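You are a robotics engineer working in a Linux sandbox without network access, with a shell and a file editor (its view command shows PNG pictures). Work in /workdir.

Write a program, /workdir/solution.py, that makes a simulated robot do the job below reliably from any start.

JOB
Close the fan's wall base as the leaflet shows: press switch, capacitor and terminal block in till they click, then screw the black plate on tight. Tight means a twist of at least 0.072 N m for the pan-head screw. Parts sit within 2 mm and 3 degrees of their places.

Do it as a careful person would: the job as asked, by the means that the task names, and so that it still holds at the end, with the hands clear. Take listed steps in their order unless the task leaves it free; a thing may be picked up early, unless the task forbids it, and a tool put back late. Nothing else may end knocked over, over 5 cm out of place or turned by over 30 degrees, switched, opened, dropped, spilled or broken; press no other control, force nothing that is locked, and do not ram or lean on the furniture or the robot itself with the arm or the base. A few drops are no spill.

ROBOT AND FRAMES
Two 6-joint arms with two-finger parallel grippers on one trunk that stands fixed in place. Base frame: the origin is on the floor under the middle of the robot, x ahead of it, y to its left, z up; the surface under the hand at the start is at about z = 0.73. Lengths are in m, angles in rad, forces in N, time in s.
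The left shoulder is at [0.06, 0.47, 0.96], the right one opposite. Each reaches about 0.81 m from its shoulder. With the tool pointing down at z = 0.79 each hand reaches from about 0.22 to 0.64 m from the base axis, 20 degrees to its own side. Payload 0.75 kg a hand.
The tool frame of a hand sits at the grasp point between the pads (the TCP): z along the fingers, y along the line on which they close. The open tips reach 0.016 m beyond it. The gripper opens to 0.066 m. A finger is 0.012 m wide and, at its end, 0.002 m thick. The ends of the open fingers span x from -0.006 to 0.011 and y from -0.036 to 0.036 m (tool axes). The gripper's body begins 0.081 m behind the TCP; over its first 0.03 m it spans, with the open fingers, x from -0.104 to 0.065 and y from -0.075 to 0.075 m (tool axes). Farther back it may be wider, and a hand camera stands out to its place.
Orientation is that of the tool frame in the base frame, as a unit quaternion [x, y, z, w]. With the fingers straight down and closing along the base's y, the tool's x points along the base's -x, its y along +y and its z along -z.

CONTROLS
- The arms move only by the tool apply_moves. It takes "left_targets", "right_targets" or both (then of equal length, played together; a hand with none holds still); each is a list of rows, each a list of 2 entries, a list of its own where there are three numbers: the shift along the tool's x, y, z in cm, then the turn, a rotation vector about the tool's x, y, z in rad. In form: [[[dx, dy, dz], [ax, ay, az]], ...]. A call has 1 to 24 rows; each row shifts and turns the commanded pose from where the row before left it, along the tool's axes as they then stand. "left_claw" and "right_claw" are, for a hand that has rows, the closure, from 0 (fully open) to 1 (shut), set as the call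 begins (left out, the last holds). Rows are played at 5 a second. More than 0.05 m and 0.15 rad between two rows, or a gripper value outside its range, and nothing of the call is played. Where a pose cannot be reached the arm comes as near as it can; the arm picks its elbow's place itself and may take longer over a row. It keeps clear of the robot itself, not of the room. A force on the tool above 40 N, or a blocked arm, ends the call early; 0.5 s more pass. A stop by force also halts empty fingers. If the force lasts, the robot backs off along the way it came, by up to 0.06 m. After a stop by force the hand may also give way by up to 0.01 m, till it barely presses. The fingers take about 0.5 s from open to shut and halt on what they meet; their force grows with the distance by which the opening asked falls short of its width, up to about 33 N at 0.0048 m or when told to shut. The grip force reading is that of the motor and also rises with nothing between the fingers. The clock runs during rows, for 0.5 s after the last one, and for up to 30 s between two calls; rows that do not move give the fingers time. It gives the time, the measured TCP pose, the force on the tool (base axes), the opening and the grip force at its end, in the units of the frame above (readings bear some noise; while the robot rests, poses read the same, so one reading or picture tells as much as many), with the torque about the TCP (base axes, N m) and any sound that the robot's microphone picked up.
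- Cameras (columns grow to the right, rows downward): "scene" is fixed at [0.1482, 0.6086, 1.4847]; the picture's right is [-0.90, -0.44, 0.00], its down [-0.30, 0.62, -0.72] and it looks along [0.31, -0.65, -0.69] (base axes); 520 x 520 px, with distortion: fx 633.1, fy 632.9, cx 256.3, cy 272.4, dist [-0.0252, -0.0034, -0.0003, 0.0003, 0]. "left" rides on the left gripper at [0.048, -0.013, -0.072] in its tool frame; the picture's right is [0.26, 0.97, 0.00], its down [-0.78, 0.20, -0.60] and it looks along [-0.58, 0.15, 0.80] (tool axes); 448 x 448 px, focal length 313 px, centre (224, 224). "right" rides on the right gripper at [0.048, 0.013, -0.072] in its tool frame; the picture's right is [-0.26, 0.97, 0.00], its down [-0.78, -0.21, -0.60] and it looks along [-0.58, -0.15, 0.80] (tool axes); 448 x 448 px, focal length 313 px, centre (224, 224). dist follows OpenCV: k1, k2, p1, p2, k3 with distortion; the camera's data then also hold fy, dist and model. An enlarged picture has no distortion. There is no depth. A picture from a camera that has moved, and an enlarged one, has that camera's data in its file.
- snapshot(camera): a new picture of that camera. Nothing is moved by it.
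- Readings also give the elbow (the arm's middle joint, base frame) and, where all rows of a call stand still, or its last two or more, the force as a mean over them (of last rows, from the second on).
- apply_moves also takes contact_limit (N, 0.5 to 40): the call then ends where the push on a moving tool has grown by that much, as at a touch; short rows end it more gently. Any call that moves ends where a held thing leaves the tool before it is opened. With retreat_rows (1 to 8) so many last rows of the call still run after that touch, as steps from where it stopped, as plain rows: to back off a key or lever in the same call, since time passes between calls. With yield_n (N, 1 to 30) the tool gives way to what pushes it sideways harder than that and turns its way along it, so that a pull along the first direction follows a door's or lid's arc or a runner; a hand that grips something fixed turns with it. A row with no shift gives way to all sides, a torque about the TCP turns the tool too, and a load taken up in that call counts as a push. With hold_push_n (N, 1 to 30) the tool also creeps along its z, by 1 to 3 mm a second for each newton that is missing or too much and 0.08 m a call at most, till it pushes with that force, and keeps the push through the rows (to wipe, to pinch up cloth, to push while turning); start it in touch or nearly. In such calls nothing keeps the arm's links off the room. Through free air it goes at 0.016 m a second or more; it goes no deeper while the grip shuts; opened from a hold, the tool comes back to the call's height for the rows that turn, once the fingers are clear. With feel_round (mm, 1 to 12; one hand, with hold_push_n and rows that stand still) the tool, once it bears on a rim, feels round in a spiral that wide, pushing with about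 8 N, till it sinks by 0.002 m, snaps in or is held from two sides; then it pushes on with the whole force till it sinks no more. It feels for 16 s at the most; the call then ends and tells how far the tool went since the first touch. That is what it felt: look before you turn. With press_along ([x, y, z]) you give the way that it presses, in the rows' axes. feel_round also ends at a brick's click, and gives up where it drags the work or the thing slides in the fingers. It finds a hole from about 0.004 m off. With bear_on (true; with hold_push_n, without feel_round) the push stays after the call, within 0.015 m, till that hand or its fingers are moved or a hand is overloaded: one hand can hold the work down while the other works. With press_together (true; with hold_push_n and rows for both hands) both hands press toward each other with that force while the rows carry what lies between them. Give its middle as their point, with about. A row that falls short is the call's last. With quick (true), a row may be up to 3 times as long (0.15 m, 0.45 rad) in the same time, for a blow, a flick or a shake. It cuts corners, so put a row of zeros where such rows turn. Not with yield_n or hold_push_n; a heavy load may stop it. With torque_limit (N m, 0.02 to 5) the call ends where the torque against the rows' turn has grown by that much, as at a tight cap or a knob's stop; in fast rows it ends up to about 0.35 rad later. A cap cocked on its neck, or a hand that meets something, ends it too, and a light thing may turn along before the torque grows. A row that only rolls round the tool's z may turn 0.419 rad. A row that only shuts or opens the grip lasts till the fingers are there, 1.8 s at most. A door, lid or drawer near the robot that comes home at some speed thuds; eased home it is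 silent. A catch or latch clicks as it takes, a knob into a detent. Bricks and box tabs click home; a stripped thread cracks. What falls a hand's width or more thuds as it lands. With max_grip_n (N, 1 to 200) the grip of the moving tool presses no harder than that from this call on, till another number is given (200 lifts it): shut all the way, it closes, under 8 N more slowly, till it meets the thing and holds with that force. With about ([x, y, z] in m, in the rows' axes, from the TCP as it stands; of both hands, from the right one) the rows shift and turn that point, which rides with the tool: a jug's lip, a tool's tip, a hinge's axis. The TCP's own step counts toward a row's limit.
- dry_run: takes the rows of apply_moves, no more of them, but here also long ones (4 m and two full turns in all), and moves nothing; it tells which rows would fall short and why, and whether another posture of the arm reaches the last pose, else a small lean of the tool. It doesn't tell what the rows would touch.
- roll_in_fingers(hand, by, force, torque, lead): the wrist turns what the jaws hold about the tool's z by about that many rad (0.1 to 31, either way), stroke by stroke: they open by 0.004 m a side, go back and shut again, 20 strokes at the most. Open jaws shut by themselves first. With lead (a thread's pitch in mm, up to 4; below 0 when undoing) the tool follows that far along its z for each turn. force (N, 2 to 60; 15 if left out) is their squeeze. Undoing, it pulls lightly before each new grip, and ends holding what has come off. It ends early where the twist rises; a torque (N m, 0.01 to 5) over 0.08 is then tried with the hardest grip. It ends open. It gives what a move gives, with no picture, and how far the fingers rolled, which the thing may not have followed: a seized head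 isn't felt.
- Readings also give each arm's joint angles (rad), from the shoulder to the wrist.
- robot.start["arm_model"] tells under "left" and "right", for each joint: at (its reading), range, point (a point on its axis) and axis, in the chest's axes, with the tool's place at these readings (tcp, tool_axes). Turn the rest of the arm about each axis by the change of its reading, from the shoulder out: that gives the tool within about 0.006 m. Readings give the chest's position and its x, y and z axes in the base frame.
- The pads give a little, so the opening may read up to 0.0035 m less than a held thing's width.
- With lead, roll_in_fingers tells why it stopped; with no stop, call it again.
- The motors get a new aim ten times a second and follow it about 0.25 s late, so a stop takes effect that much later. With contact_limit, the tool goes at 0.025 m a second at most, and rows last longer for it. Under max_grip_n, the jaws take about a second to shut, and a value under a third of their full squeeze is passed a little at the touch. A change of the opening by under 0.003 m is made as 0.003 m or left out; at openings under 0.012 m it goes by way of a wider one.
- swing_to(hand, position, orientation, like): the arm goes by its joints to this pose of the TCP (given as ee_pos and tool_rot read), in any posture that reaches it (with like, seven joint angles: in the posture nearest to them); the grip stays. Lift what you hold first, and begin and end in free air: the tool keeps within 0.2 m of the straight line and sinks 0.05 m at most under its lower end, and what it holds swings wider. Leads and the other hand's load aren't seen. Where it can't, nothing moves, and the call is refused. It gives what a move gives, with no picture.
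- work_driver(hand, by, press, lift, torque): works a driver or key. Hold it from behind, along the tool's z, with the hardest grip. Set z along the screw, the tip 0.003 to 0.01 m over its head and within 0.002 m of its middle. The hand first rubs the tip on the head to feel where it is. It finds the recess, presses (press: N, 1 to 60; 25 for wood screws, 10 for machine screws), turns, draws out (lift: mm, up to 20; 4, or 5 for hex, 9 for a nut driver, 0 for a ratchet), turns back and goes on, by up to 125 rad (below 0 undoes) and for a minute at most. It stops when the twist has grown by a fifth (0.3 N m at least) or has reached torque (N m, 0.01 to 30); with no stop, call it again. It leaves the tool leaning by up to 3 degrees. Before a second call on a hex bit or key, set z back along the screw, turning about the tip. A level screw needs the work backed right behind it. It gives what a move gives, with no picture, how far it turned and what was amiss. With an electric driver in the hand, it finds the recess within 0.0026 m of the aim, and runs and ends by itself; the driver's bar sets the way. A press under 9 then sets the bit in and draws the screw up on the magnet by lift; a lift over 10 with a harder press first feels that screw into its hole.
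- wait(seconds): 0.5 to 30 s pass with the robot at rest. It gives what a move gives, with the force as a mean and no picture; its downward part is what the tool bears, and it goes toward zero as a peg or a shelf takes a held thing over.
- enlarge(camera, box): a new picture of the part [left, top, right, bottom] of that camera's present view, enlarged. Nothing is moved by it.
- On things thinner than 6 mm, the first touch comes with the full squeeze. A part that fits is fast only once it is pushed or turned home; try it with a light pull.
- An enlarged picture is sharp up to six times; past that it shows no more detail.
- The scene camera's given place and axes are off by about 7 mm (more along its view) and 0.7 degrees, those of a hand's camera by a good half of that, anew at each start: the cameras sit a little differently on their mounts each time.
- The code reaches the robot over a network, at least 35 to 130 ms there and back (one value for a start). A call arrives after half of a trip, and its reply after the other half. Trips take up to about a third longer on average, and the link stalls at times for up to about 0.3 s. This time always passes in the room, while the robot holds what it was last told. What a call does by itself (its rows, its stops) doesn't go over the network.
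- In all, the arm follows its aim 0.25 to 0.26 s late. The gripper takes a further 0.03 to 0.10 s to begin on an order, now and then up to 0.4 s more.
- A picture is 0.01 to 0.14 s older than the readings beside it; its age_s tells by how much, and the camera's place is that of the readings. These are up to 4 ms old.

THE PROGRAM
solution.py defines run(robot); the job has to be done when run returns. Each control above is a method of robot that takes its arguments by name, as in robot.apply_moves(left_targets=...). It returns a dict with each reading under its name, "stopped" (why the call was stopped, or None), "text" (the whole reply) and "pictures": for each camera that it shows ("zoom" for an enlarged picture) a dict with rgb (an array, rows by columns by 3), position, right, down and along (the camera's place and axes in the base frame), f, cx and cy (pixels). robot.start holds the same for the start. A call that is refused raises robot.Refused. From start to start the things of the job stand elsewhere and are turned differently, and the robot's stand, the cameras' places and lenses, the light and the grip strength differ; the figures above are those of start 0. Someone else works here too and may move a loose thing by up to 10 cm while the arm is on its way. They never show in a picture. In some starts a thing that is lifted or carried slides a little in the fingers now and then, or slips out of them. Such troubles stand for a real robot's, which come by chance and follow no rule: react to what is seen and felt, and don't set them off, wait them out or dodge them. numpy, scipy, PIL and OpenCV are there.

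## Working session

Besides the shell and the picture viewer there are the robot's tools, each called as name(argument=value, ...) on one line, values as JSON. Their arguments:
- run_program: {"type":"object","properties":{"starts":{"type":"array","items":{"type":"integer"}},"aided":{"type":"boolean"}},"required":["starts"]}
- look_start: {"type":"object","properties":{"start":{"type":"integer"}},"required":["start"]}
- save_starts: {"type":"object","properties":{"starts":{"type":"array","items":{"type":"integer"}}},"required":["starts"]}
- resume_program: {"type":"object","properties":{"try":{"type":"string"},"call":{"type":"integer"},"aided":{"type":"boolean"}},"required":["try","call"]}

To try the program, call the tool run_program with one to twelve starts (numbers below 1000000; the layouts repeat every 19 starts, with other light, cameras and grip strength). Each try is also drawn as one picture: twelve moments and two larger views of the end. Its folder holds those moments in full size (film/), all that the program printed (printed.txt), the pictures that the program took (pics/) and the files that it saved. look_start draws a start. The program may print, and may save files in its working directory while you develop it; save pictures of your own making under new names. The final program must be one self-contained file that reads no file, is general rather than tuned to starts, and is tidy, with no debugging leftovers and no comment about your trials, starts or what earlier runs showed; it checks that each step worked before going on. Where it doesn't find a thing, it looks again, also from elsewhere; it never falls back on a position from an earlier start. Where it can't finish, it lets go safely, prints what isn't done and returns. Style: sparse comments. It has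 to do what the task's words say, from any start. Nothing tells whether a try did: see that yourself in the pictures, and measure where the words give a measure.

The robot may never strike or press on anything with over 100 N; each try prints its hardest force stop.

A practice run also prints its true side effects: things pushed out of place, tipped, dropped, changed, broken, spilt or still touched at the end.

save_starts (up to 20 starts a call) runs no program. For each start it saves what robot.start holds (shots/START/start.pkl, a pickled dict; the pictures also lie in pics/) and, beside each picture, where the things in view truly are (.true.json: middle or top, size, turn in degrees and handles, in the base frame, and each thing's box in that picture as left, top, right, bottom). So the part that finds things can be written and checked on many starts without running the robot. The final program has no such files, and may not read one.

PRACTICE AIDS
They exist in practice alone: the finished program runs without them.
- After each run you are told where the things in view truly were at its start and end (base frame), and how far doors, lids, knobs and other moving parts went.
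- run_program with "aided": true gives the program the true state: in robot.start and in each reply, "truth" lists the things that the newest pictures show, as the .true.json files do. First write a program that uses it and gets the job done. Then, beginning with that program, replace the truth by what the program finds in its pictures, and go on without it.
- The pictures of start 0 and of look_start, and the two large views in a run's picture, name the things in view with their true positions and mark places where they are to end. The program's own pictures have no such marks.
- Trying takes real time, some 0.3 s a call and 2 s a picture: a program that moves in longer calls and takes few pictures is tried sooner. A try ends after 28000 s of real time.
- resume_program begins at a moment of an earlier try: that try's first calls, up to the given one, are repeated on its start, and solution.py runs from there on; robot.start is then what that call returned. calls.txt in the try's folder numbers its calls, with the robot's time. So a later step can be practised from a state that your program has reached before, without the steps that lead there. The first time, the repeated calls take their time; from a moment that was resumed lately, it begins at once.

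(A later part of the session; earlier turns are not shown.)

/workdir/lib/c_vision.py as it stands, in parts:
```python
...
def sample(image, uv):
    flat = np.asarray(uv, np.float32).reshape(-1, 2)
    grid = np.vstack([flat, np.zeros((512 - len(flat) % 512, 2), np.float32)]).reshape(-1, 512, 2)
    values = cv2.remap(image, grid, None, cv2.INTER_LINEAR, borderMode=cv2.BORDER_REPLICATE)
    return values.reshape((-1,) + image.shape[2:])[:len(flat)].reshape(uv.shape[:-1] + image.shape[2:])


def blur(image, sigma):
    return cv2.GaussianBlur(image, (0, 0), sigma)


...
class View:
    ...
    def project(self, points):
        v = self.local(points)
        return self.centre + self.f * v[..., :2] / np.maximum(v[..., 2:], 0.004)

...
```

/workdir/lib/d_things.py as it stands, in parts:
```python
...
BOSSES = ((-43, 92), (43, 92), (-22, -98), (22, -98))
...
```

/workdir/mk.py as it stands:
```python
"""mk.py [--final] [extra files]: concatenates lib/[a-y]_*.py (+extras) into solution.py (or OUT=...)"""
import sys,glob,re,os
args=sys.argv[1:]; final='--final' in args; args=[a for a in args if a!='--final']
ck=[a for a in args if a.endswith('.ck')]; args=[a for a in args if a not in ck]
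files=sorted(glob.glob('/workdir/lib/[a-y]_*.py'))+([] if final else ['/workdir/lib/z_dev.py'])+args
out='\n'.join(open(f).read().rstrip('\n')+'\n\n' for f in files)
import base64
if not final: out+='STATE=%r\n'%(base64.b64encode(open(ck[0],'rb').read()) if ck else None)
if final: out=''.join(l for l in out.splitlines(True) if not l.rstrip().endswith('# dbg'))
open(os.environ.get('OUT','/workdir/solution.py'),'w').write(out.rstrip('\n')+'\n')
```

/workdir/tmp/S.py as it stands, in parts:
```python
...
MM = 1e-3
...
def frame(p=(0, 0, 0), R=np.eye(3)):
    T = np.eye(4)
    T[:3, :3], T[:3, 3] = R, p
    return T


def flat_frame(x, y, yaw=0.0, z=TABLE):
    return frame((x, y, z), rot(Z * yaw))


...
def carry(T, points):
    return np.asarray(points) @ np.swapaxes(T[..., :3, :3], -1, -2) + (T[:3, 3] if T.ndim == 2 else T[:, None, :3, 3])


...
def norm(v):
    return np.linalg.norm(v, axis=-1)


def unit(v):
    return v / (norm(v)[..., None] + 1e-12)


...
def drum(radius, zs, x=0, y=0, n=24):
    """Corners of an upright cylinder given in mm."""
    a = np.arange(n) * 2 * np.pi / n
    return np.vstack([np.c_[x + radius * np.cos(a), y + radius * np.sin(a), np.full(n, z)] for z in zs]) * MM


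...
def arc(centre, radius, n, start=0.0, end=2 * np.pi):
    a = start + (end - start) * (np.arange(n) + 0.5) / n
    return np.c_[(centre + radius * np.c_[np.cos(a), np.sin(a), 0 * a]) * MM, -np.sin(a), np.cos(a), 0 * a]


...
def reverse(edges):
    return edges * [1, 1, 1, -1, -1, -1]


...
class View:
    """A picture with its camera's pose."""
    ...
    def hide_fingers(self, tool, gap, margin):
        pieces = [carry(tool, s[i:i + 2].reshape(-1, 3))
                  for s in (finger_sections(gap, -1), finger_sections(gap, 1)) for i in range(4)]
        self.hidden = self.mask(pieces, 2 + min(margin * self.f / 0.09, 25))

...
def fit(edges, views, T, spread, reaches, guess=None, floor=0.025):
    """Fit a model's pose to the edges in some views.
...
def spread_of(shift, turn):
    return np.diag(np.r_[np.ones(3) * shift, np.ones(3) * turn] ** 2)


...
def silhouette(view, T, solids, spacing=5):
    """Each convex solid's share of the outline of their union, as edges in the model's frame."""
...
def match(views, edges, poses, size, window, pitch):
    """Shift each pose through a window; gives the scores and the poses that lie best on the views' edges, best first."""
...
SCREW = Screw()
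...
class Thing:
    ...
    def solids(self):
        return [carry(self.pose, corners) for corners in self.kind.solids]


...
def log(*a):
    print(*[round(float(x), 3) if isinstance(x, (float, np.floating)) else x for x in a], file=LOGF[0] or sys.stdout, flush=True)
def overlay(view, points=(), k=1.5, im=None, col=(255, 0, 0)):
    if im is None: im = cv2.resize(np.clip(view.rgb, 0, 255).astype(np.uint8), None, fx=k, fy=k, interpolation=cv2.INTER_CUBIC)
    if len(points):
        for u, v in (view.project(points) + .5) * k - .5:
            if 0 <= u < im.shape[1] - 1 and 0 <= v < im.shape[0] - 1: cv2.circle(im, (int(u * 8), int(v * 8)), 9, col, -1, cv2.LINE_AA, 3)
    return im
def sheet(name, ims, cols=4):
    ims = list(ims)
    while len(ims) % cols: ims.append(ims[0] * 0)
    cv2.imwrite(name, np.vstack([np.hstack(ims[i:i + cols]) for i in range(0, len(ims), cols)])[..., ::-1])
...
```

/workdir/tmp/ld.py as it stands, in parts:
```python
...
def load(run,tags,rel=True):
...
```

View /workdir/runs/030_start12/sheet.png

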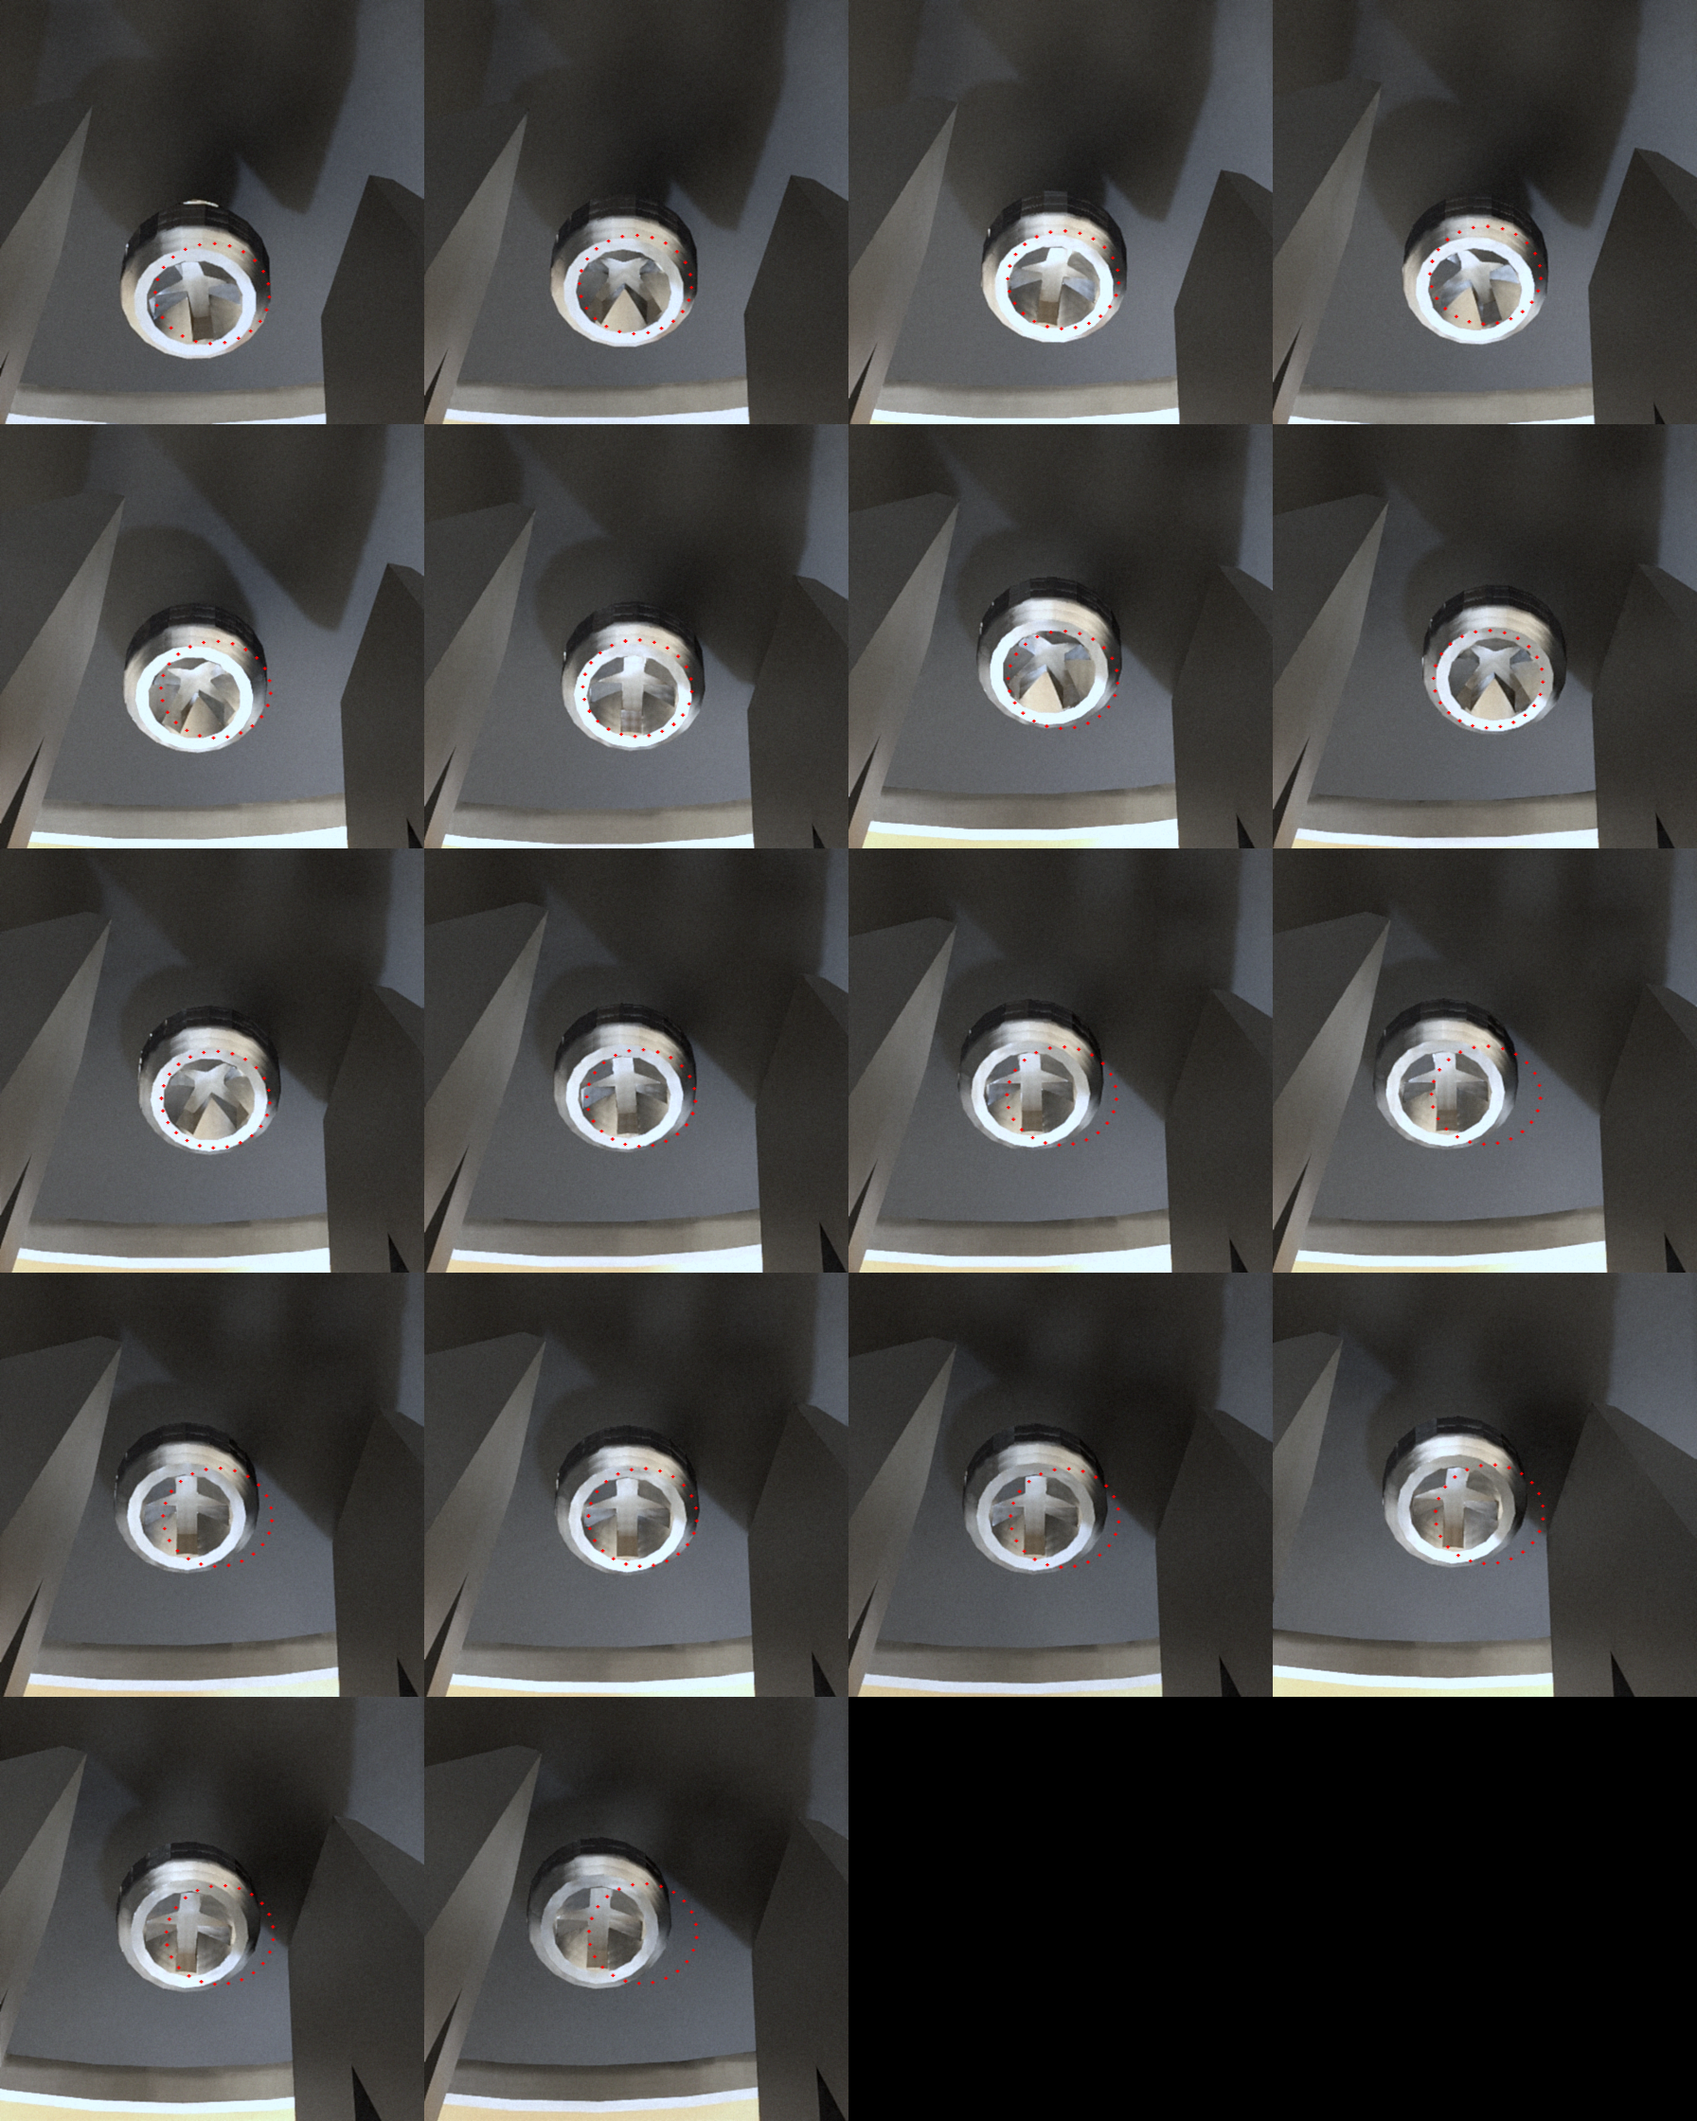

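View /workdir/runs/024_start12/sheet.png

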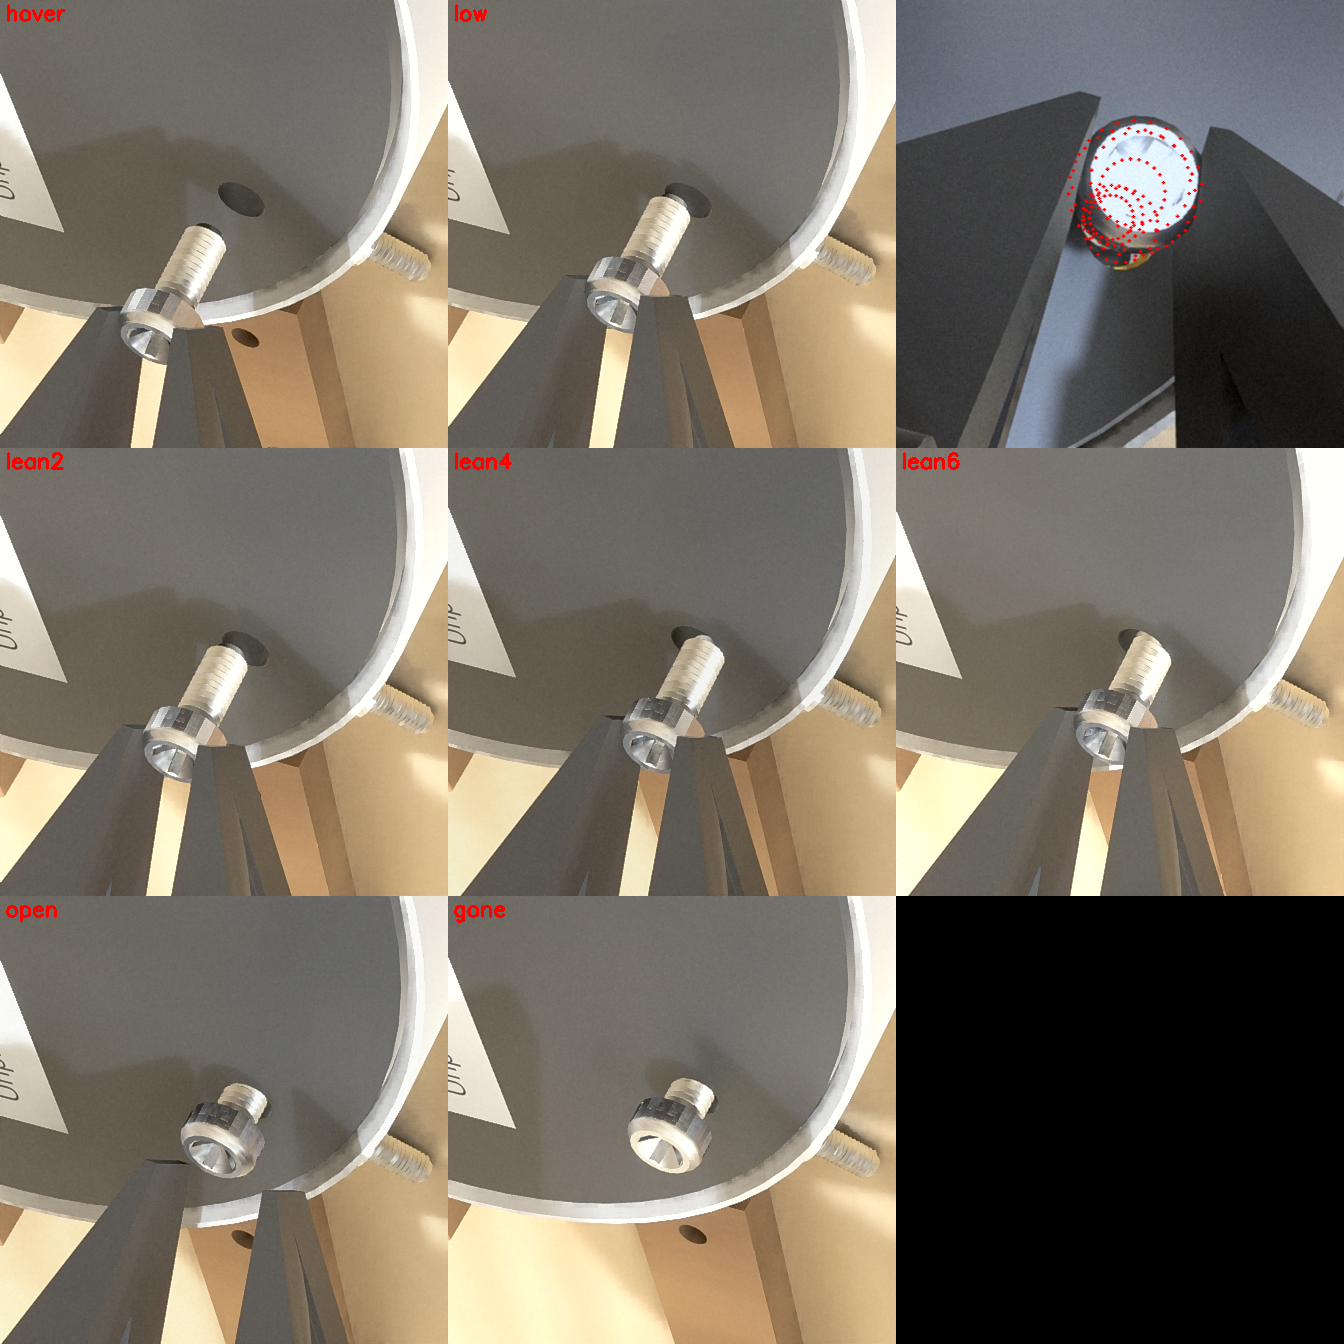

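```bash
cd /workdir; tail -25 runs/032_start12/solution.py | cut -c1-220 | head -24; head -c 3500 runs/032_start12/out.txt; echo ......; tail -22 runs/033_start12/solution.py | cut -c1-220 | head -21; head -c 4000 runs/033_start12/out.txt
```

```text
    return [(t['centre'],t['yaw'],t['tilt']) for t in robot.truth if t['name']=='pan-head screw' and t['centre'][2]>.77 or 'housing' in t['name']]
def main(robot,job,rig):
    hand=job.hand; arm=rig.left
    hole=carry(rig.housing,np.array([*BOSSES[0],PLATE_TOP])*MM); P=np.array([3.5,0,15.4])*MM
    def st(tag,r): log('%-6s'%tag,(carry(arm.pose(),P)-hole)*1000,'q6 %.3f lag %.1f gap %.1f sq %.1f'%(arm.q[5],(arm.command-arm.q)[5]*1000,arm.gap*1000,arm.squeeze),r['left_contact_force'],r['left_ft_torque'])
    def pic(h):
        s=Shot(robot,arm); v=s.zoom(hole,.014); keep(rig,s,'head',h=h,hole=hole); log('      ',tr(robot))
    def small(n,by):
        T=[]
        for k in range(n):
            r=rig.play({arm:[arm.command+np.eye(6)[5]*by*arm.sign*(i+1)/3 for i in range(3)]}); T.append(r['left_ft_torque'][2])
        log('   torques',T,'mean %.3f'%np.mean(T[1:]),'gap %.1f'%(arm.gap*1000))
    for i in range(6):
        rig.settle(arm,hole+Z*2.8*MM+X*0.0005,P,0.5*MM,4)
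        log('before',(carry(arm.pose(),P)-hole)*1000)
        pic(0)
        if i==0: small(8,.04); small(8,-.04)
        st('close',stroke(rig,arm,0,0.0,4))
        if i<3: st('fwd%d'%i,stroke(rig,arm,1.1,0.0,0))
        small(10,.04)
        pic(0)
        if i==5: small(10,-.04); pic(0); small(10,-.04); pic(0)
        st('back',stroke(rig,arm,arm.q[5]-2.9,0.018,3))

before [0.1  0.75 2.22]
       [([0.385, 0.118, 0.787], -9.0, 0), ([0.423, 0.013, 0.769], -93.0, 0)]
   torques [0.04, 0.07, 0.05, 0.06, 0.02, 0.03, 0.07, 0.04] mean 0.049 gap 16.3
   torques [-0.09, -0.08, -0.09, -0.05, -0.08, -0.07, -0.08, -0.08] mean -0.076 gap 16.3
close  [-1.01  0.03  3.19] q6 2.897 lag -4.5 gap 7.4 sq 32.5 [-1.7, 0.9, -1.0] [-0.03, -0.12, 0.05]
fwd0   [-0.71  0.32  3.28] q6 1.796 lag 0.5 gap 7.4 sq 33.3 [2.6, -3.0, 0.3] [-0.16, -0.03, 0.15]
   torques [0.17, 0.15, 0.13, 0.18, 0.16, 0.12, 0.13, 0.15, 0.12, 0.15] mean 0.143 gap 7.4
       [([0.383, 0.118, 0.788], -94.0, 0), ([0.423, 0.014, 0.77], -92.0, 0)]
back   [4.11 0.17 4.24] q6 2.885 lag 14.9 gap 18.5 sq 0.1 [-1.6, 0.7, -1.7] [-0.08, -0.03, -0.05]
before [-0.34  0.25  2.45]
       [([0.383, 0.118, 0.787], -94.0, 0), ([0.423, 0.014, 0.769], -92.0, 0)]
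close  [-0.27  0.23  2.41] q6 2.906 lag 0.6 gap 7.8 sq 33.4 [-1.7, -0.2, 0.2] [-0.03, -0.08, 0.06]
fwd1   [-1.57  0.1   2.58] q6 1.810 lag -3.7 gap 7.8 sq 32.8 [4.2, -3.0, -0.7] [0.08, 0.0, 0.05]
   torques [0.02, 0.08, 0.05, 0.14, 0.15, 0.13, 0.14, 0.11, 0.08, 0.15] mean 0.114 gap 7.8
       [([0.383, 0.118, 0.787], -179.0, 0), ([0.422, 0.014, 0.77], -92.0, 0)]
back   [ 3.25 -0.31  3.26] q6 2.887 lag 13.0 gap 17.8 sq 0.0 [0.7, 0.3, -1.9] [-0.06, -0.12, -0.1]
before [ 0.51 -0.06  3.17]
       [([0.383, 0.118, 0.787], -179.0, 0), ([0.422, 0.014, 0.769], -92.0, 0)]
close  [ 0.01 -0.3   3.22] q6 2.904 lag -0.1 gap 7.8 sq 32.9 [-0.1, -1.6, -0.3] [-0.08, -0.09, 0.04]
fwd2   [-2.13 -1.08  3.37] q6 1.809 lag -4.1 gap 7.4 sq 32.7 [2.3, -3.1, 0.1] [0.11, 0.11, 0.12]
   torques [0.18, 0.15, 0.24, 0.12, 0.11, 0.16, 0.16, 0.18, 0.13, 0.1] mean 0.150 gap 7.4
       [([0.383, 0.119, 0.787], 140.0, 0), ([0.422, 0.014, 0.77], -92.0, 0)]
back   [ 1.61 -0.9   3.78] q6 2.885 lag 14.6 gap 18.1 sq 0.0 [-2.6, 1.6, -1.7] [-0.09, -0.04, -0.03]
before [ 0.93 -0.12  2.81]
       [([0.383, 0.119, 0.787], 140.0, 0), ([0.422, 0.014, 0.769], -92.0, 0)]
close  [0.21 0.05 2.42] q6 2.897 lag -0.2 gap 7.8 sq 32.8 [-2.1, 0.8, -0.2] [-0.06, -0.12, 0.05]
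   torques [0.16, 0.22, 0.13, 0.18, 0.23, 0.24, 0.23, 0.2, 0.18, 0.25] mean 0.207 gap 7.4
       [([0.383, 0.119, 0.787], 137.0, 0), ([0.422, 0.015, 0.769], -92.0, 0)]
back   [ 1.64 -0.01  3.31] q6 2.890 lag 9.5 gap 18.5 sq 0.0 [-0.3, 0.2, -0.9] [-0.01, -0.1, -0.07]
before [0.05 0.79 2.82]
       [([0.383, 0.119, 0.787], 137.0, 0), ([0.422, 0.014, 0.769], -92.0, 0)]
close  [-0.29  1.12  2.89] q6 2.906 lag 2.1 gap 7.4 sq 33.0 [-3.0, 2.3, 0.6] [-0.03, -0.08, 0.08]
   torques [0.21, 0.18, 0.2, 0.21, 0.2, 0.17, 0.19, 0.19, 0.17, 0.21] mean 0.191 gap 7.4
       [([0.384, 0.119, 0.787], 135.0, 0), ([0.422, 0.015, 0.769], -93.0, 0)]
back   [2.3  0.04 3.37] q6 2.898 lag 2.4 gap 18.5 sq 0.1 [2.5, -2.2, -0.1] [0.06, -0.01, -0.1]
before [-0.93 -1.4   2.66]
       [([0.384, 0.119, 0.787], 134.0, 0), ([0.422, 0.014, 0.769], -93.0, 0)]
close  [-0.27 -1.19  2.88] q6 2.918 lag -2.0 gap 7.4 sq 33.4 [-1.6, 0.9, -0.2] [-0.07, -0.05, -0.08]
   torques [0.21, 0.21, 0.19, 0.15, 0.11, 0.18, 0.11, 0.16, 0.14, 0.23] mean 0.164 gap 7.4
       [([0.384, 0.119, 0.787], 133.0, 0), ([0.423, 0.014, 0.769], -93.0, 0)]
   torques [-0.13, -0.11, -0.14, -0.12, -0.06, -0.17, -0.16, -0.18, -0.11, -0.16] mean -0.134 gap 7.4
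       [([0.384, 0.119, 0.787], 138.0, 0), ([0.422, 0.014, 0.769], -92.0, 0)]
   torques [-0.14, -0.21, -0.46, -1.05, -0.92, -0.95, -0.89, -1.01, -0.91, -0.82] mean -0.802 gap 7.4
       [([0.383, 0.119, 0.787], 141.0......
    def small(n,by):
        T=[];G=[]
        for k in range(n):
            r=rig.play({arm:[arm.command+np.eye(6)[5]*by*arm.sign*(i+1)/2 for i in range(2)]}); T.append(r['left_ft_torque'][2]); G.append(round(arm.gap*1000,1))
        log('   torques',T,'mean %.3f'%np.mean(T[1:]),'gap',np.mean(G),'sq',arm.squeeze)
    def back(): stroke(rig,arm,arm.q[5]-2.7,0.018,3,max_grip_n=200); rig.settle(arm,hole+Z*2.9*MM+X*0.0005,P,0.5*MM,4)
    back()
    for by in (1.2,1.2):
        stroke(rig,arm,by,0.0,4); back(); log('yaw',pic())
    small(14,.04); back()
    for grip in (33,8,8,8,16,16,24,24,33,33,33,33,33):
        log('grip',grip,'at',(carry(arm.pose(),P)-hole)*1000)
        stroke(rig,arm,0,0.0,7,max_grip_n=grip if grip<33 else 200)
        small(14,.04)
        back(); log('   yaw',pic())
    small(14,.04); back()
    for grip in (33,33):
        stroke(rig,arm,1.0,0.018,0); rig.settle(arm,hole+Z*2.9*MM+X*0.0005,P,0.5*MM,4)
        stroke(rig,arm,0,0.0,5); small(20,-.04); back(); log('   yaw',pic())
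    stroke(rig,arm,1.0,0.018,0); small(14,-.04)

yaw 283.0
yaw 213.0
   torques [0.09, 0.1, 0.09, 0.09, 0.05, 0.16, 0.15, 0.05, 0.06, 0.09, 0.05, 0.06, 0.06, 0.06] mean 0.082 gap 18.1 sq 0.1
grip 33 at [-0.56  0.02  2.34]
   torques [0.1, 0.15, 0.14, 0.18, 0.13, 0.14, 0.05, 0.1, 0.09, 0.09, 0.12, 0.17, 0.1, 0.08] mean 0.118 gap 7.8 sq 33.0
   yaw 182.0
grip 8 at [0.6  0.25 2.83]
   torques [0.14, 0.14, 0.1, 0.13, 0.12, 0.08, 0.14, 0.12, 0.17, 0.11, 0.16, 0.2, 0.13, 0.23] mean 0.141 gap 7.4 sq 21.9
   yaw 151.0
grip 8 at [0.51 0.23 2.74]
   torques [0.12, 0.17, 0.17, 0.16, 0.14, 0.17, 0.14, 0.09, 0.15, 0.11, 0.11, 0.2, 0.18, 0.2] mean 0.153 gap 7.8 sq 18.0
   yaw 150.0
grip 8 at [0.74 0.43 2.92]
   torques [0.2, 0.2, 0.13, 0.18, 0.18, 0.09, 0.1, 0.16, 0.09, 0.13, 0.11, 0.18, 0.17, 0.12] mean 0.142 gap 7.714 sq 22.3
   yaw 148.0
grip 16 at [0.47 0.34 3.45]
   torques [0.19, 0.2, 0.2, 0.17, 0.15, 0.14, 0.18, 0.13, 0.13, 0.16, 0.17, 0.18, 0.19, 0.22] mean 0.171 gap 7.714 sq 18.0
   yaw 146.0
grip 16 at [ 0.98 -0.19  3.11]
   torques [0.18, 0.16, 0.09, 0.13, 0.08, 0.1, 0.13, 0.07, 0.09, 0.06, 0.16, 0.14, 0.16, 0.09] mean 0.112 gap 7.771 sq 18.0
   yaw 146.0
grip 24 at [1.57 0.16 2.85]
   torques [0.14, 0.12, 0.09, 0.13, 0.12, 0.05, 0.15, 0.11, 0.1, 0.17, 0.13, 0.15, 0.13, 0.08] mean 0.118 gap 7.886 sq 25.2
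   yaw 144.0
grip 24 at [ 0.45 -0.65  3.38]
   torques [0.13, 0.15, 0.14, 0.13, 0.13, 0.14, 0.19, 0.14, 0.09, 0.18, 0.12, 0.05, 0.09, 0.12] mean 0.128 gap 7.629 sq 24.6
   yaw 141.0
grip 33 at [-0.48  1.31  2.39]
   torques [0.08, 0.09, 0.17, 0.11, 0.22, 0.13, 0.22, 0.12, 0.24, 0.15, 0.23, 0.25, 0.27, 0.21] mean 0.185 gap 7.4 sq 32.8
   yaw 122.0
grip 33 at [1.33 0.21 2.56]
   torques [0.13, 0.18, 0.15, 0.14, 0.09, 0.1, 0.09, 0.09, 0.14, 0.16, 0.22, 0.22, 0.18, 0.25] mean 0.155 gap 7.514 sq 32.6
   yaw 119.0
grip 33 at [0.72 1.07 2.88]
   torques [0.11, 0.1, 0.14, 0.13, 0.13, 0.11, 0.08, 0.14, 0.15, 0.13, 0.11, 0.17, 0.21, 0.19] mean 0.138 gap 7.4 sq 33.1
   yaw 116.0
grip 33 at [-0.8   1.29  3.88]
   torques [0.04, 0.1, 0.07, 0.07, 0.12, 0.13, 0.12, 0.1, 0.15, 0.16, 0.11, 0.16, 0.14, 0.15] mean 0.122 gap 7.314 sq 33.4
   yaw 115.0
grip 33 at [0.17 0.26 3.02]
   torques [0.16, 0.17, 0.11, 0.11, 0.12, 0.09, 0.09, 0.11, 0.25, 0.11, 0.14, 0.09, 0.19, 0.23] mean 0.139 gap 7.429 sq 32.9
   yaw 113.0
   torques [0.1, 0.12, 0.05, 0.1, 0.07, 0.09, 0.11, 0.04, 0.06, 0.04, 0.11, 0.11, 0.05, 0.03] mean 0.075 gap 18.1 sq 0.0
   torques [-0.15, -0.19, -0.1, -0.24, -0.19, -0.18, -0.23, -0.15, -0.16, -0.08, -0.1, -0.13, -0.07, -0.16, -0.11, -0.14, -0.18, -0.18, -0.2, -0.19] mean -0.157 gap 7.38 sq 33.5
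   yaw 120.0
   torques [-0.13, -0.12, -0.14, -0.15, -0.15, -0.13, -0.13, -0.09, -0.07, -0.01, 0.0, -0.02, -0.06, -0.07, -0.07, -0.13, -0.14, -0.11, -0.21, -0.16] mean -0.103 gap 7.4 sq 33.0
   yaw 124.0
   torques [-0.03, -0.11, -0.07, -0.09, -0.08, -0.05, -0.09, -0.11, -0.02, -0.04, -0.13, -0.04, -0.06, -0.03] mean -0.071 gap 18.1 sq 0.1
end 398 1341.8
```

```bash
cd /workdir
OUT=tmp/S.py python mk.py; head -5 tmp/meas.py; cat > tmp/t27.py <<'E'
from ld import *
import sys
RING=lambda a,b,t: [(t,np.vstack([arc(Z*8,a,32),reverse(arc(Z*8,b,28))]))]
for run in ('030_start12','033_start12'):
  L=[d for d in pickle.load(open(f'/workdir/runs/{run}/log.pkl','rb')) if d['tag']=='head']
  turned=0; ims=[]
  for i,d in enumerate(L):
    p=d['views'][0]; v=View(p,p['pose'],d['white']); v.hide_fingers(d['tool'],d['gap'],.0007)
    h=max(0,4.8-turned*.8/2/np.pi) if run<'031' else 0; turned+=5.7 if i<6 else 1.4
    T0=frame(d['hole']+Z*(2.1+2-3.8)*MM); out=[]
    for tone in ('light','any'):
        E=lambda view,T: RING(3.45,2.7,tone)+[('any',*silhouette(view,T,SCREW.solids[:1],8))]
        sc,T=match([v],E,[T0],0.012,(0.004,0.004,0),0.25*MM)[0]
        T,inf,share=fit(lambda view,T:RING(3.45,2.7,tone),[v],T,spread_of(3*MM,0.01),np.array([.5,.4,.3,.25,.2])*MM)
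        out.append('%s sc %.2f share %.2f %s'%(tone,sc,share,(T[:3,3]-d['hole'])*1000+Z*(3.8-h)))
    print('h %.1f'%h,*out,sep=' | ')
E
cd tmp && python t27.py
```

```text
import sys; sys.path.insert(0,'/workdir/tmp')
from S import *
def pfit(model,p,views,reaches=(2,1.5,1,.7,.5,.4,.3),floor=.02,T=np.eye(4),prior=3.):
    """model(p,view)->[(tone,E)] ; p dict of mm params"""
    keys=list(p); x=np.array([p[k] for k in keys],float); x0=x.copy()
h 4.8 | light sc 0.48 share 0.95 [ 2.12 -0.69  5.79] | any sc 0.51 share 0.57 [0.14 0.97 1.14]
h 4.1 | light sc 0.49 share 0.88 [ 1.93 -0.95  5.66] | any sc 0.52 share 0.90 [ 1.95 -0.97  5.68]
h 3.3 | light sc 0.49 share 0.92 [ 1.79 -0.98  5.63] | any sc 0.51 share 0.50 [-2.12  2.28 -3.14]
h 2.6 | light sc 0.50 share 0.93 [ 1.63 -0.7   5.89] | any sc 0.53 share 0.97 [ 1.62 -0.7   5.86]
h 1.9 | light sc 0.52 share 0.97 [ 2.27 -0.44  5.78] | any sc 0.54 share 0.98 [ 2.26 -0.44  5.75]
h 1.2 | light sc 0.50 share 0.93 [ 1.68 -1.2   5.9 ] | any sc 0.51 share 0.93 [ 1.67 -1.2   5.89]
h 0.4 | light sc 0.46 share 0.90 [ 2.78 -1.46  5.91] | any sc 0.49 share 0.95 [ 2.77 -1.45  5.89]
h 0.3 | light sc 0.48 share 0.90 [ 1.52 -1.94  5.76] | any sc 0.50 share 0.98 [ 1.51 -1.94  5.76]
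h 0.1 | light sc 0.50 share 0.90 [ 2.09 -1.38  5.85] | any sc 0.51 share 0.43 [-0.16  0.16  1.66]
h 0.0 | light sc 0.51 share 0.95 [ 2.58 -1.03  5.86] | any sc 0.52 share 0.97 [ 2.59 -1.05  5.91]
h 0.0 | light sc 0.49 share 0.88 [ 3.29 -0.45  5.95] | any sc 0.51 share 0.93 [ 3.29 -0.45  5.95]
h 0.0 | light sc 0.52 share 0.93 [ 3.74 -0.12  6.  ] | any sc 0.54 share 0.97 [ 3.75 -0.13  6.01]
h 0.0 | light sc 0.51 share 0.88 [ 3.37 -0.48  6.06] | any sc 0.53 share 0.93 [ 3.35 -0.46  5.99]
h 0.0 | light sc 0.49 share 0.90 [ 2.68 -1.03  5.94] | any sc 0.50 share 0.93 [ 2.66 -1.02  5.89]
h 0.0 | light sc 0.47 share 0.85 [ 3.42 -0.43  5.96] | any sc 0.49 share 0.95 [ 3.39 -0.42  5.91]
h 0.0 | light sc 0.45 share 0.77 [ 3.84 -0.18  5.88] | any sc 0.48 share 0.88 [ 3.79 -0.16  5.76]
h 0.0 | light sc 0.46 share 0.82 [ 3.55 -0.2   6.11] | any sc 0.47 share 0.92 [ 3.55 -0.21  6.13]
h 0.0 | light sc 0.47 share 0.83 [4.01 0.2  5.98] | any sc 0.48 share 0.92 [4.   0.22 5.94]
h 0.0 | light sc 0.43 share 0.72 [ 1.59 -1.32  5.93] | any sc 0.47 share 0.85 [ 1.62 -1.37  6.03]
h 0.0 | light sc 0.46 share 0.57 [ 0.81 -2.02  5.93] | any sc 0.50 share 0.78 [ 0.79 -1.99  5.86]
h 0.0 | light sc 0.37 share 0.58 [ 0.86 -1.32  5.25] | any sc 0.44 share 0.93 [ 1.   -1.54  5.78]
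h 0.0 | light sc 0.40 share 0.62 [ 2.88 -1.19  6.04] | any sc 0.47 share 0.92 [ 2.85 -1.14  5.92]
h 0.0 | light sc 0.42 share 0.70 [ 2.76 -0.3   6.  ] | any sc 0.47 share 0.93 [ 2.74 -0.28  5.97]
h 0.0 | light sc 0.41 share 0.63 [2.56 0.04 6.12] | any sc 0.47 share 0.88 [2.55 0.08 6.05]
h 0.0 | light sc 0.41 share 0.65 [ 2.05 -0.01  5.71] | any sc 0.46 share 0.90 [2.04 0.03 5.64]
h 0.0 | light sc 0.41 share 0.67 [2.45 0.22 6.14] | any sc 0.48 share 0.93 [2.44 0.24 6.1 ]
h 0.0 | light sc 0.40 share 0.63 [2.33 0.21 6.02] | any sc 0.47 share 0.88 [2.32 0.23 5.97]
h 0.0 | light sc 0.36 share 0.55 [1.76 0.18 5.81] | any sc 0.41 share 0.83 [1.73 0.22 5.68]
h 0.0 | light sc 0.37 share 0.50 [1.42 0.19 5.61] | any sc 0.44 share 0.85 [1.42 0.18 5.66]
h 0.0 | light sc 0.32 share 0.42 [1.27 1.36 4.28] | any sc 0.41 share 0.88 [2.09 0.56 5.88]
h 0.0 | light sc 0.32 share 0.35 [0.78 1.41 4.35] | any sc 0.41 share 0.83 [1.76 0.58 6.  ]
h 0.0 | light sc 0.37 share 0.42 [0.65 0.18 5.33] | any sc 0.42 share 0.75 [ 0.81 -0.01  5.98]
h 0.0 | light sc 0.33 share 0.43 [0.1  1.6  4.38] | any sc 0.42 share 0.92 [1.14 0.59 6.14]
h 0.0 | light sc 0.38 share 0.62 [ 0.91 -0.75  6.23] | any sc 0.44 share 0.85 [ 0.86 -0.7   6.15]
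h 0.0 | light sc 0.41 share 0.57 [ 2.01 -1.3   6.25] | any sc 0.49 share 0.85 [ 2.03 -1.33  6.39]
```

```bash
cd /workdir && cat > tmp/t27.py <<'E'
from ld import *
import sys
RING=lambda a,b,t: [(t,np.vstack([arc(Z*8,a,32),reverse(arc(Z*8,b,28))]))]
D=[]
for run in ('030_start12','033_start12'):
  L=[d for d in pickle.load(open(f'/workdir/runs/{run}/log.pkl','rb')) if d['tag']=='head']
  turned=0
  for i,d in enumerate(L):
    p=d['views'][0]; v=View(p,p['pose'],d['white']); v.hide_fingers(d['tool'],d['gap'],.0007)
    h=max(0,4.8-turned*.8/2/np.pi) if run<'031' else 0; turned+=5.7 if i<6 else 1.4
    D.append((v,d,h))
for a,b in ((3.6,2.85),(3.6,2.8),(3.65,2.8),(3.55,2.9),(3.6,2.9)):
  out=[]
  for v,d,h in D:
    T0=frame(d['hole']+Z*(2.1+2-3.8)*MM)
    E=lambda view,T: RING(a,b,'any')+[('any',*silhouette(view,T,SCREW.solids[:1],8))]
    sc,T=match([v],E,[T0],0.012,(0.004,0.004,0),0.2*MM)[0]
    T,inf,share=fit(lambda view,T:RING(a,b,'any'),[v],T,spread_of(3*MM,0.01),np.array([.5,.4,.3,.25,.2,.15])*MM)
    out.append((sc,share,((T[:3,3]-d['hole'])*1000+Z*(3.8-h))[2]))
  out=np.array(out); print(a,b,'mean',out.mean(0),'min',out.min(0),'max',out.max(0),'sd',out.std(0))
# recess correlation
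def recess(v,T):
    g=np.arange(-2.6,2.61,0.1); P=np.stack(np.broadcast_arrays(g[None],g[:,None],8.),-1)*MM
    im=sample(np.log(v.rgb.mean(2)+20),v.project(carry(T,P))); im=blur(im,1)-blur(im,5)
    im=im[norm(P[...,:2])<2.4*MM]; return unit(im-im.mean())
R=[]
for v,d,h in D:
    T0=frame(d['hole']+Z*(2.1+2-3.8)*MM); E=lambda view,T: RING(3.6,2.85,'any')+[('any',*silhouette(view,T,SCREW.solids[:1],8))]
    sc,T=match([v],E,[T0],0.012,(0.004,0.004,0),0.2*MM)[0]
    T,inf,share=fit(lambda view,T:RING(3.6,2.85,'any'),[v],T,spread_of(3*MM,0.01),np.array([.5,.4,.3,.25,.2,.15])*MM)
    yaw=[t['yaw'] for t in d['truth'] if t['name']=='pan-head screw' and t['centre'][2]>.77][0]
    R.append((yaw,recess(v,T)))
pairs=sorted((abs((a[0]-b[0]+45)%90-45),a[1]@b[1]) for i,a in enumerate(R) for b in R[:i])
P=np.array(pairs)
for lo,hi in ((0,2),(2,5),(5,10),(10,15),(15,25),(25,35),(35,46)):
    k=(P[:,0]>=lo)&(P[:,0]<hi); print(lo,hi,k.sum(),np.percentile(P[k,1],[0,10,50,90,100]))
E
cd tmp && python t27.py
```

```text
3.6 2.85 mean [0.5  0.91 2.08] min [0.42 0.8  1.71] max [0.57 1.   2.3 ] sd [0.04 0.05 0.14]
3.6 2.8 mean [0.5  0.91 2.52] min [0.42 0.75 2.18] max [0.57 1.   2.86] sd [0.04 0.06 0.15]
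3.65 2.8 mean [0.49 0.86 1.74] min [0.42 0.57 1.13] max [0.57 1.   5.55] sd [0.04 0.12 0.68]
3.55 2.9 mean [0.49 0.65 3.38] min [0.41 0.38 2.27] max [0.57 0.88 7.59] sd [0.04 0.12 1.04]
3.6 2.9 mean [0.49 0.8  2.35] min [0.42 0.43 1.31] max [0.57 0.92 6.67] sd [0.04 0.12 1.32]
0 2 27 [-0.14  0.29  0.79  0.93  0.95]
2 5 65 [-0.12  0.14  0.68  0.84  0.9 ]
5 10 71 [-0.18  0.05  0.31  0.63  0.75]
10 15 79 [-0.19 -0.08  0.15  0.42  0.55]
15 25 128 [-0.31 -0.18  0.02  0.2   0.42]
25 35 114 [-0.22 -0.12  0.01  0.14  0.25]
35 46 111 [-0.22 -0.15 -0.    0.1   0.18]
```

```bash
cd /workdir && cat > tmp/t28.py <<'E'
from ld import *
L=pickle.load(open('/workdir/runs/023_start12/log.pkl','rb')); print([(d['tag'],d['side']) for d in L])
ims=[]
for d in L[-6:]:
    p=d['views'][-1]; v=View(p,p['pose'],d['white']); H=flat_frame(*d['places'][0]); hole=carry(H,np.array([*BOSSES[0],60])*MM)
    im=overlay(v,np.vstack([hole+drum(3,(0,),n=8)]),k=1); ims.append((255*(im/255.)**.7).astype(np.uint8))
sheet('out.png',ims,3)
E
cd tmp && python t28.py; tail -20 ../runs/023_start12/out.txt | cut -c1-200
```

```text
[('close', 'left'), ('close', 'left'), ('close', 'left'), ('pregrasp', 'left'), ('hold', 'left'), ('hold', 'left'), ('close', 'left'), ('close', 'left'), ('close', 'left'), ('pregrasp', 'left'), ('hold', 'left'), ('hold', 'left')]
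grip 7.8 of 9.0 [-0.92  1.21  0.21]
hold [ 0.09 -0.67  0.09] [-0.5  -0.26  0.45] share 0.80 gap 7.8
hold [-0.05  2.39  0.  ] [-1.15  0.01  2.04] share 0.80 gap 7.8
lean 40.813 axis [0.01 0.05 1.  ]
checkpoint hover call 60 time 789.6
Traceback (most recent call last):
  File "solution.py", line 1723, in run
    peek(rig,hole+Z*.006,'hover',move=(-0.6,-1,0.55))
    ~~~~^^^^^^^^^^^^^^^^^^^^^^^^^^^^^^^^^^^^^^^^^^^^^
  File "solution.py", line 1706, in peek
    if move is not None: rig.look(rig.right,P,0.13,side=move)
                         ~~~~~~~~^^^^^^^^^^^^^^^^^^^^^^^^^^^^
  File "solution.py", line 1140, in look
    self.travel(arm, self.vantage(arm, target, distance, **wishes), gap=None if arm.held is not None else WIDEST, rest=2)
                     ~~~~~~~~~~~~^^^^^^^^^^^^^^^^^^^^^^^^^^^^^^^^^
  File "solution.py", line 1137, in vantage
    raise Trouble(f"the {arm.side} camera cannot be brought to look")
<run_path>.Trouble: the right camera cannot be brought to look

end 60 789.6
```

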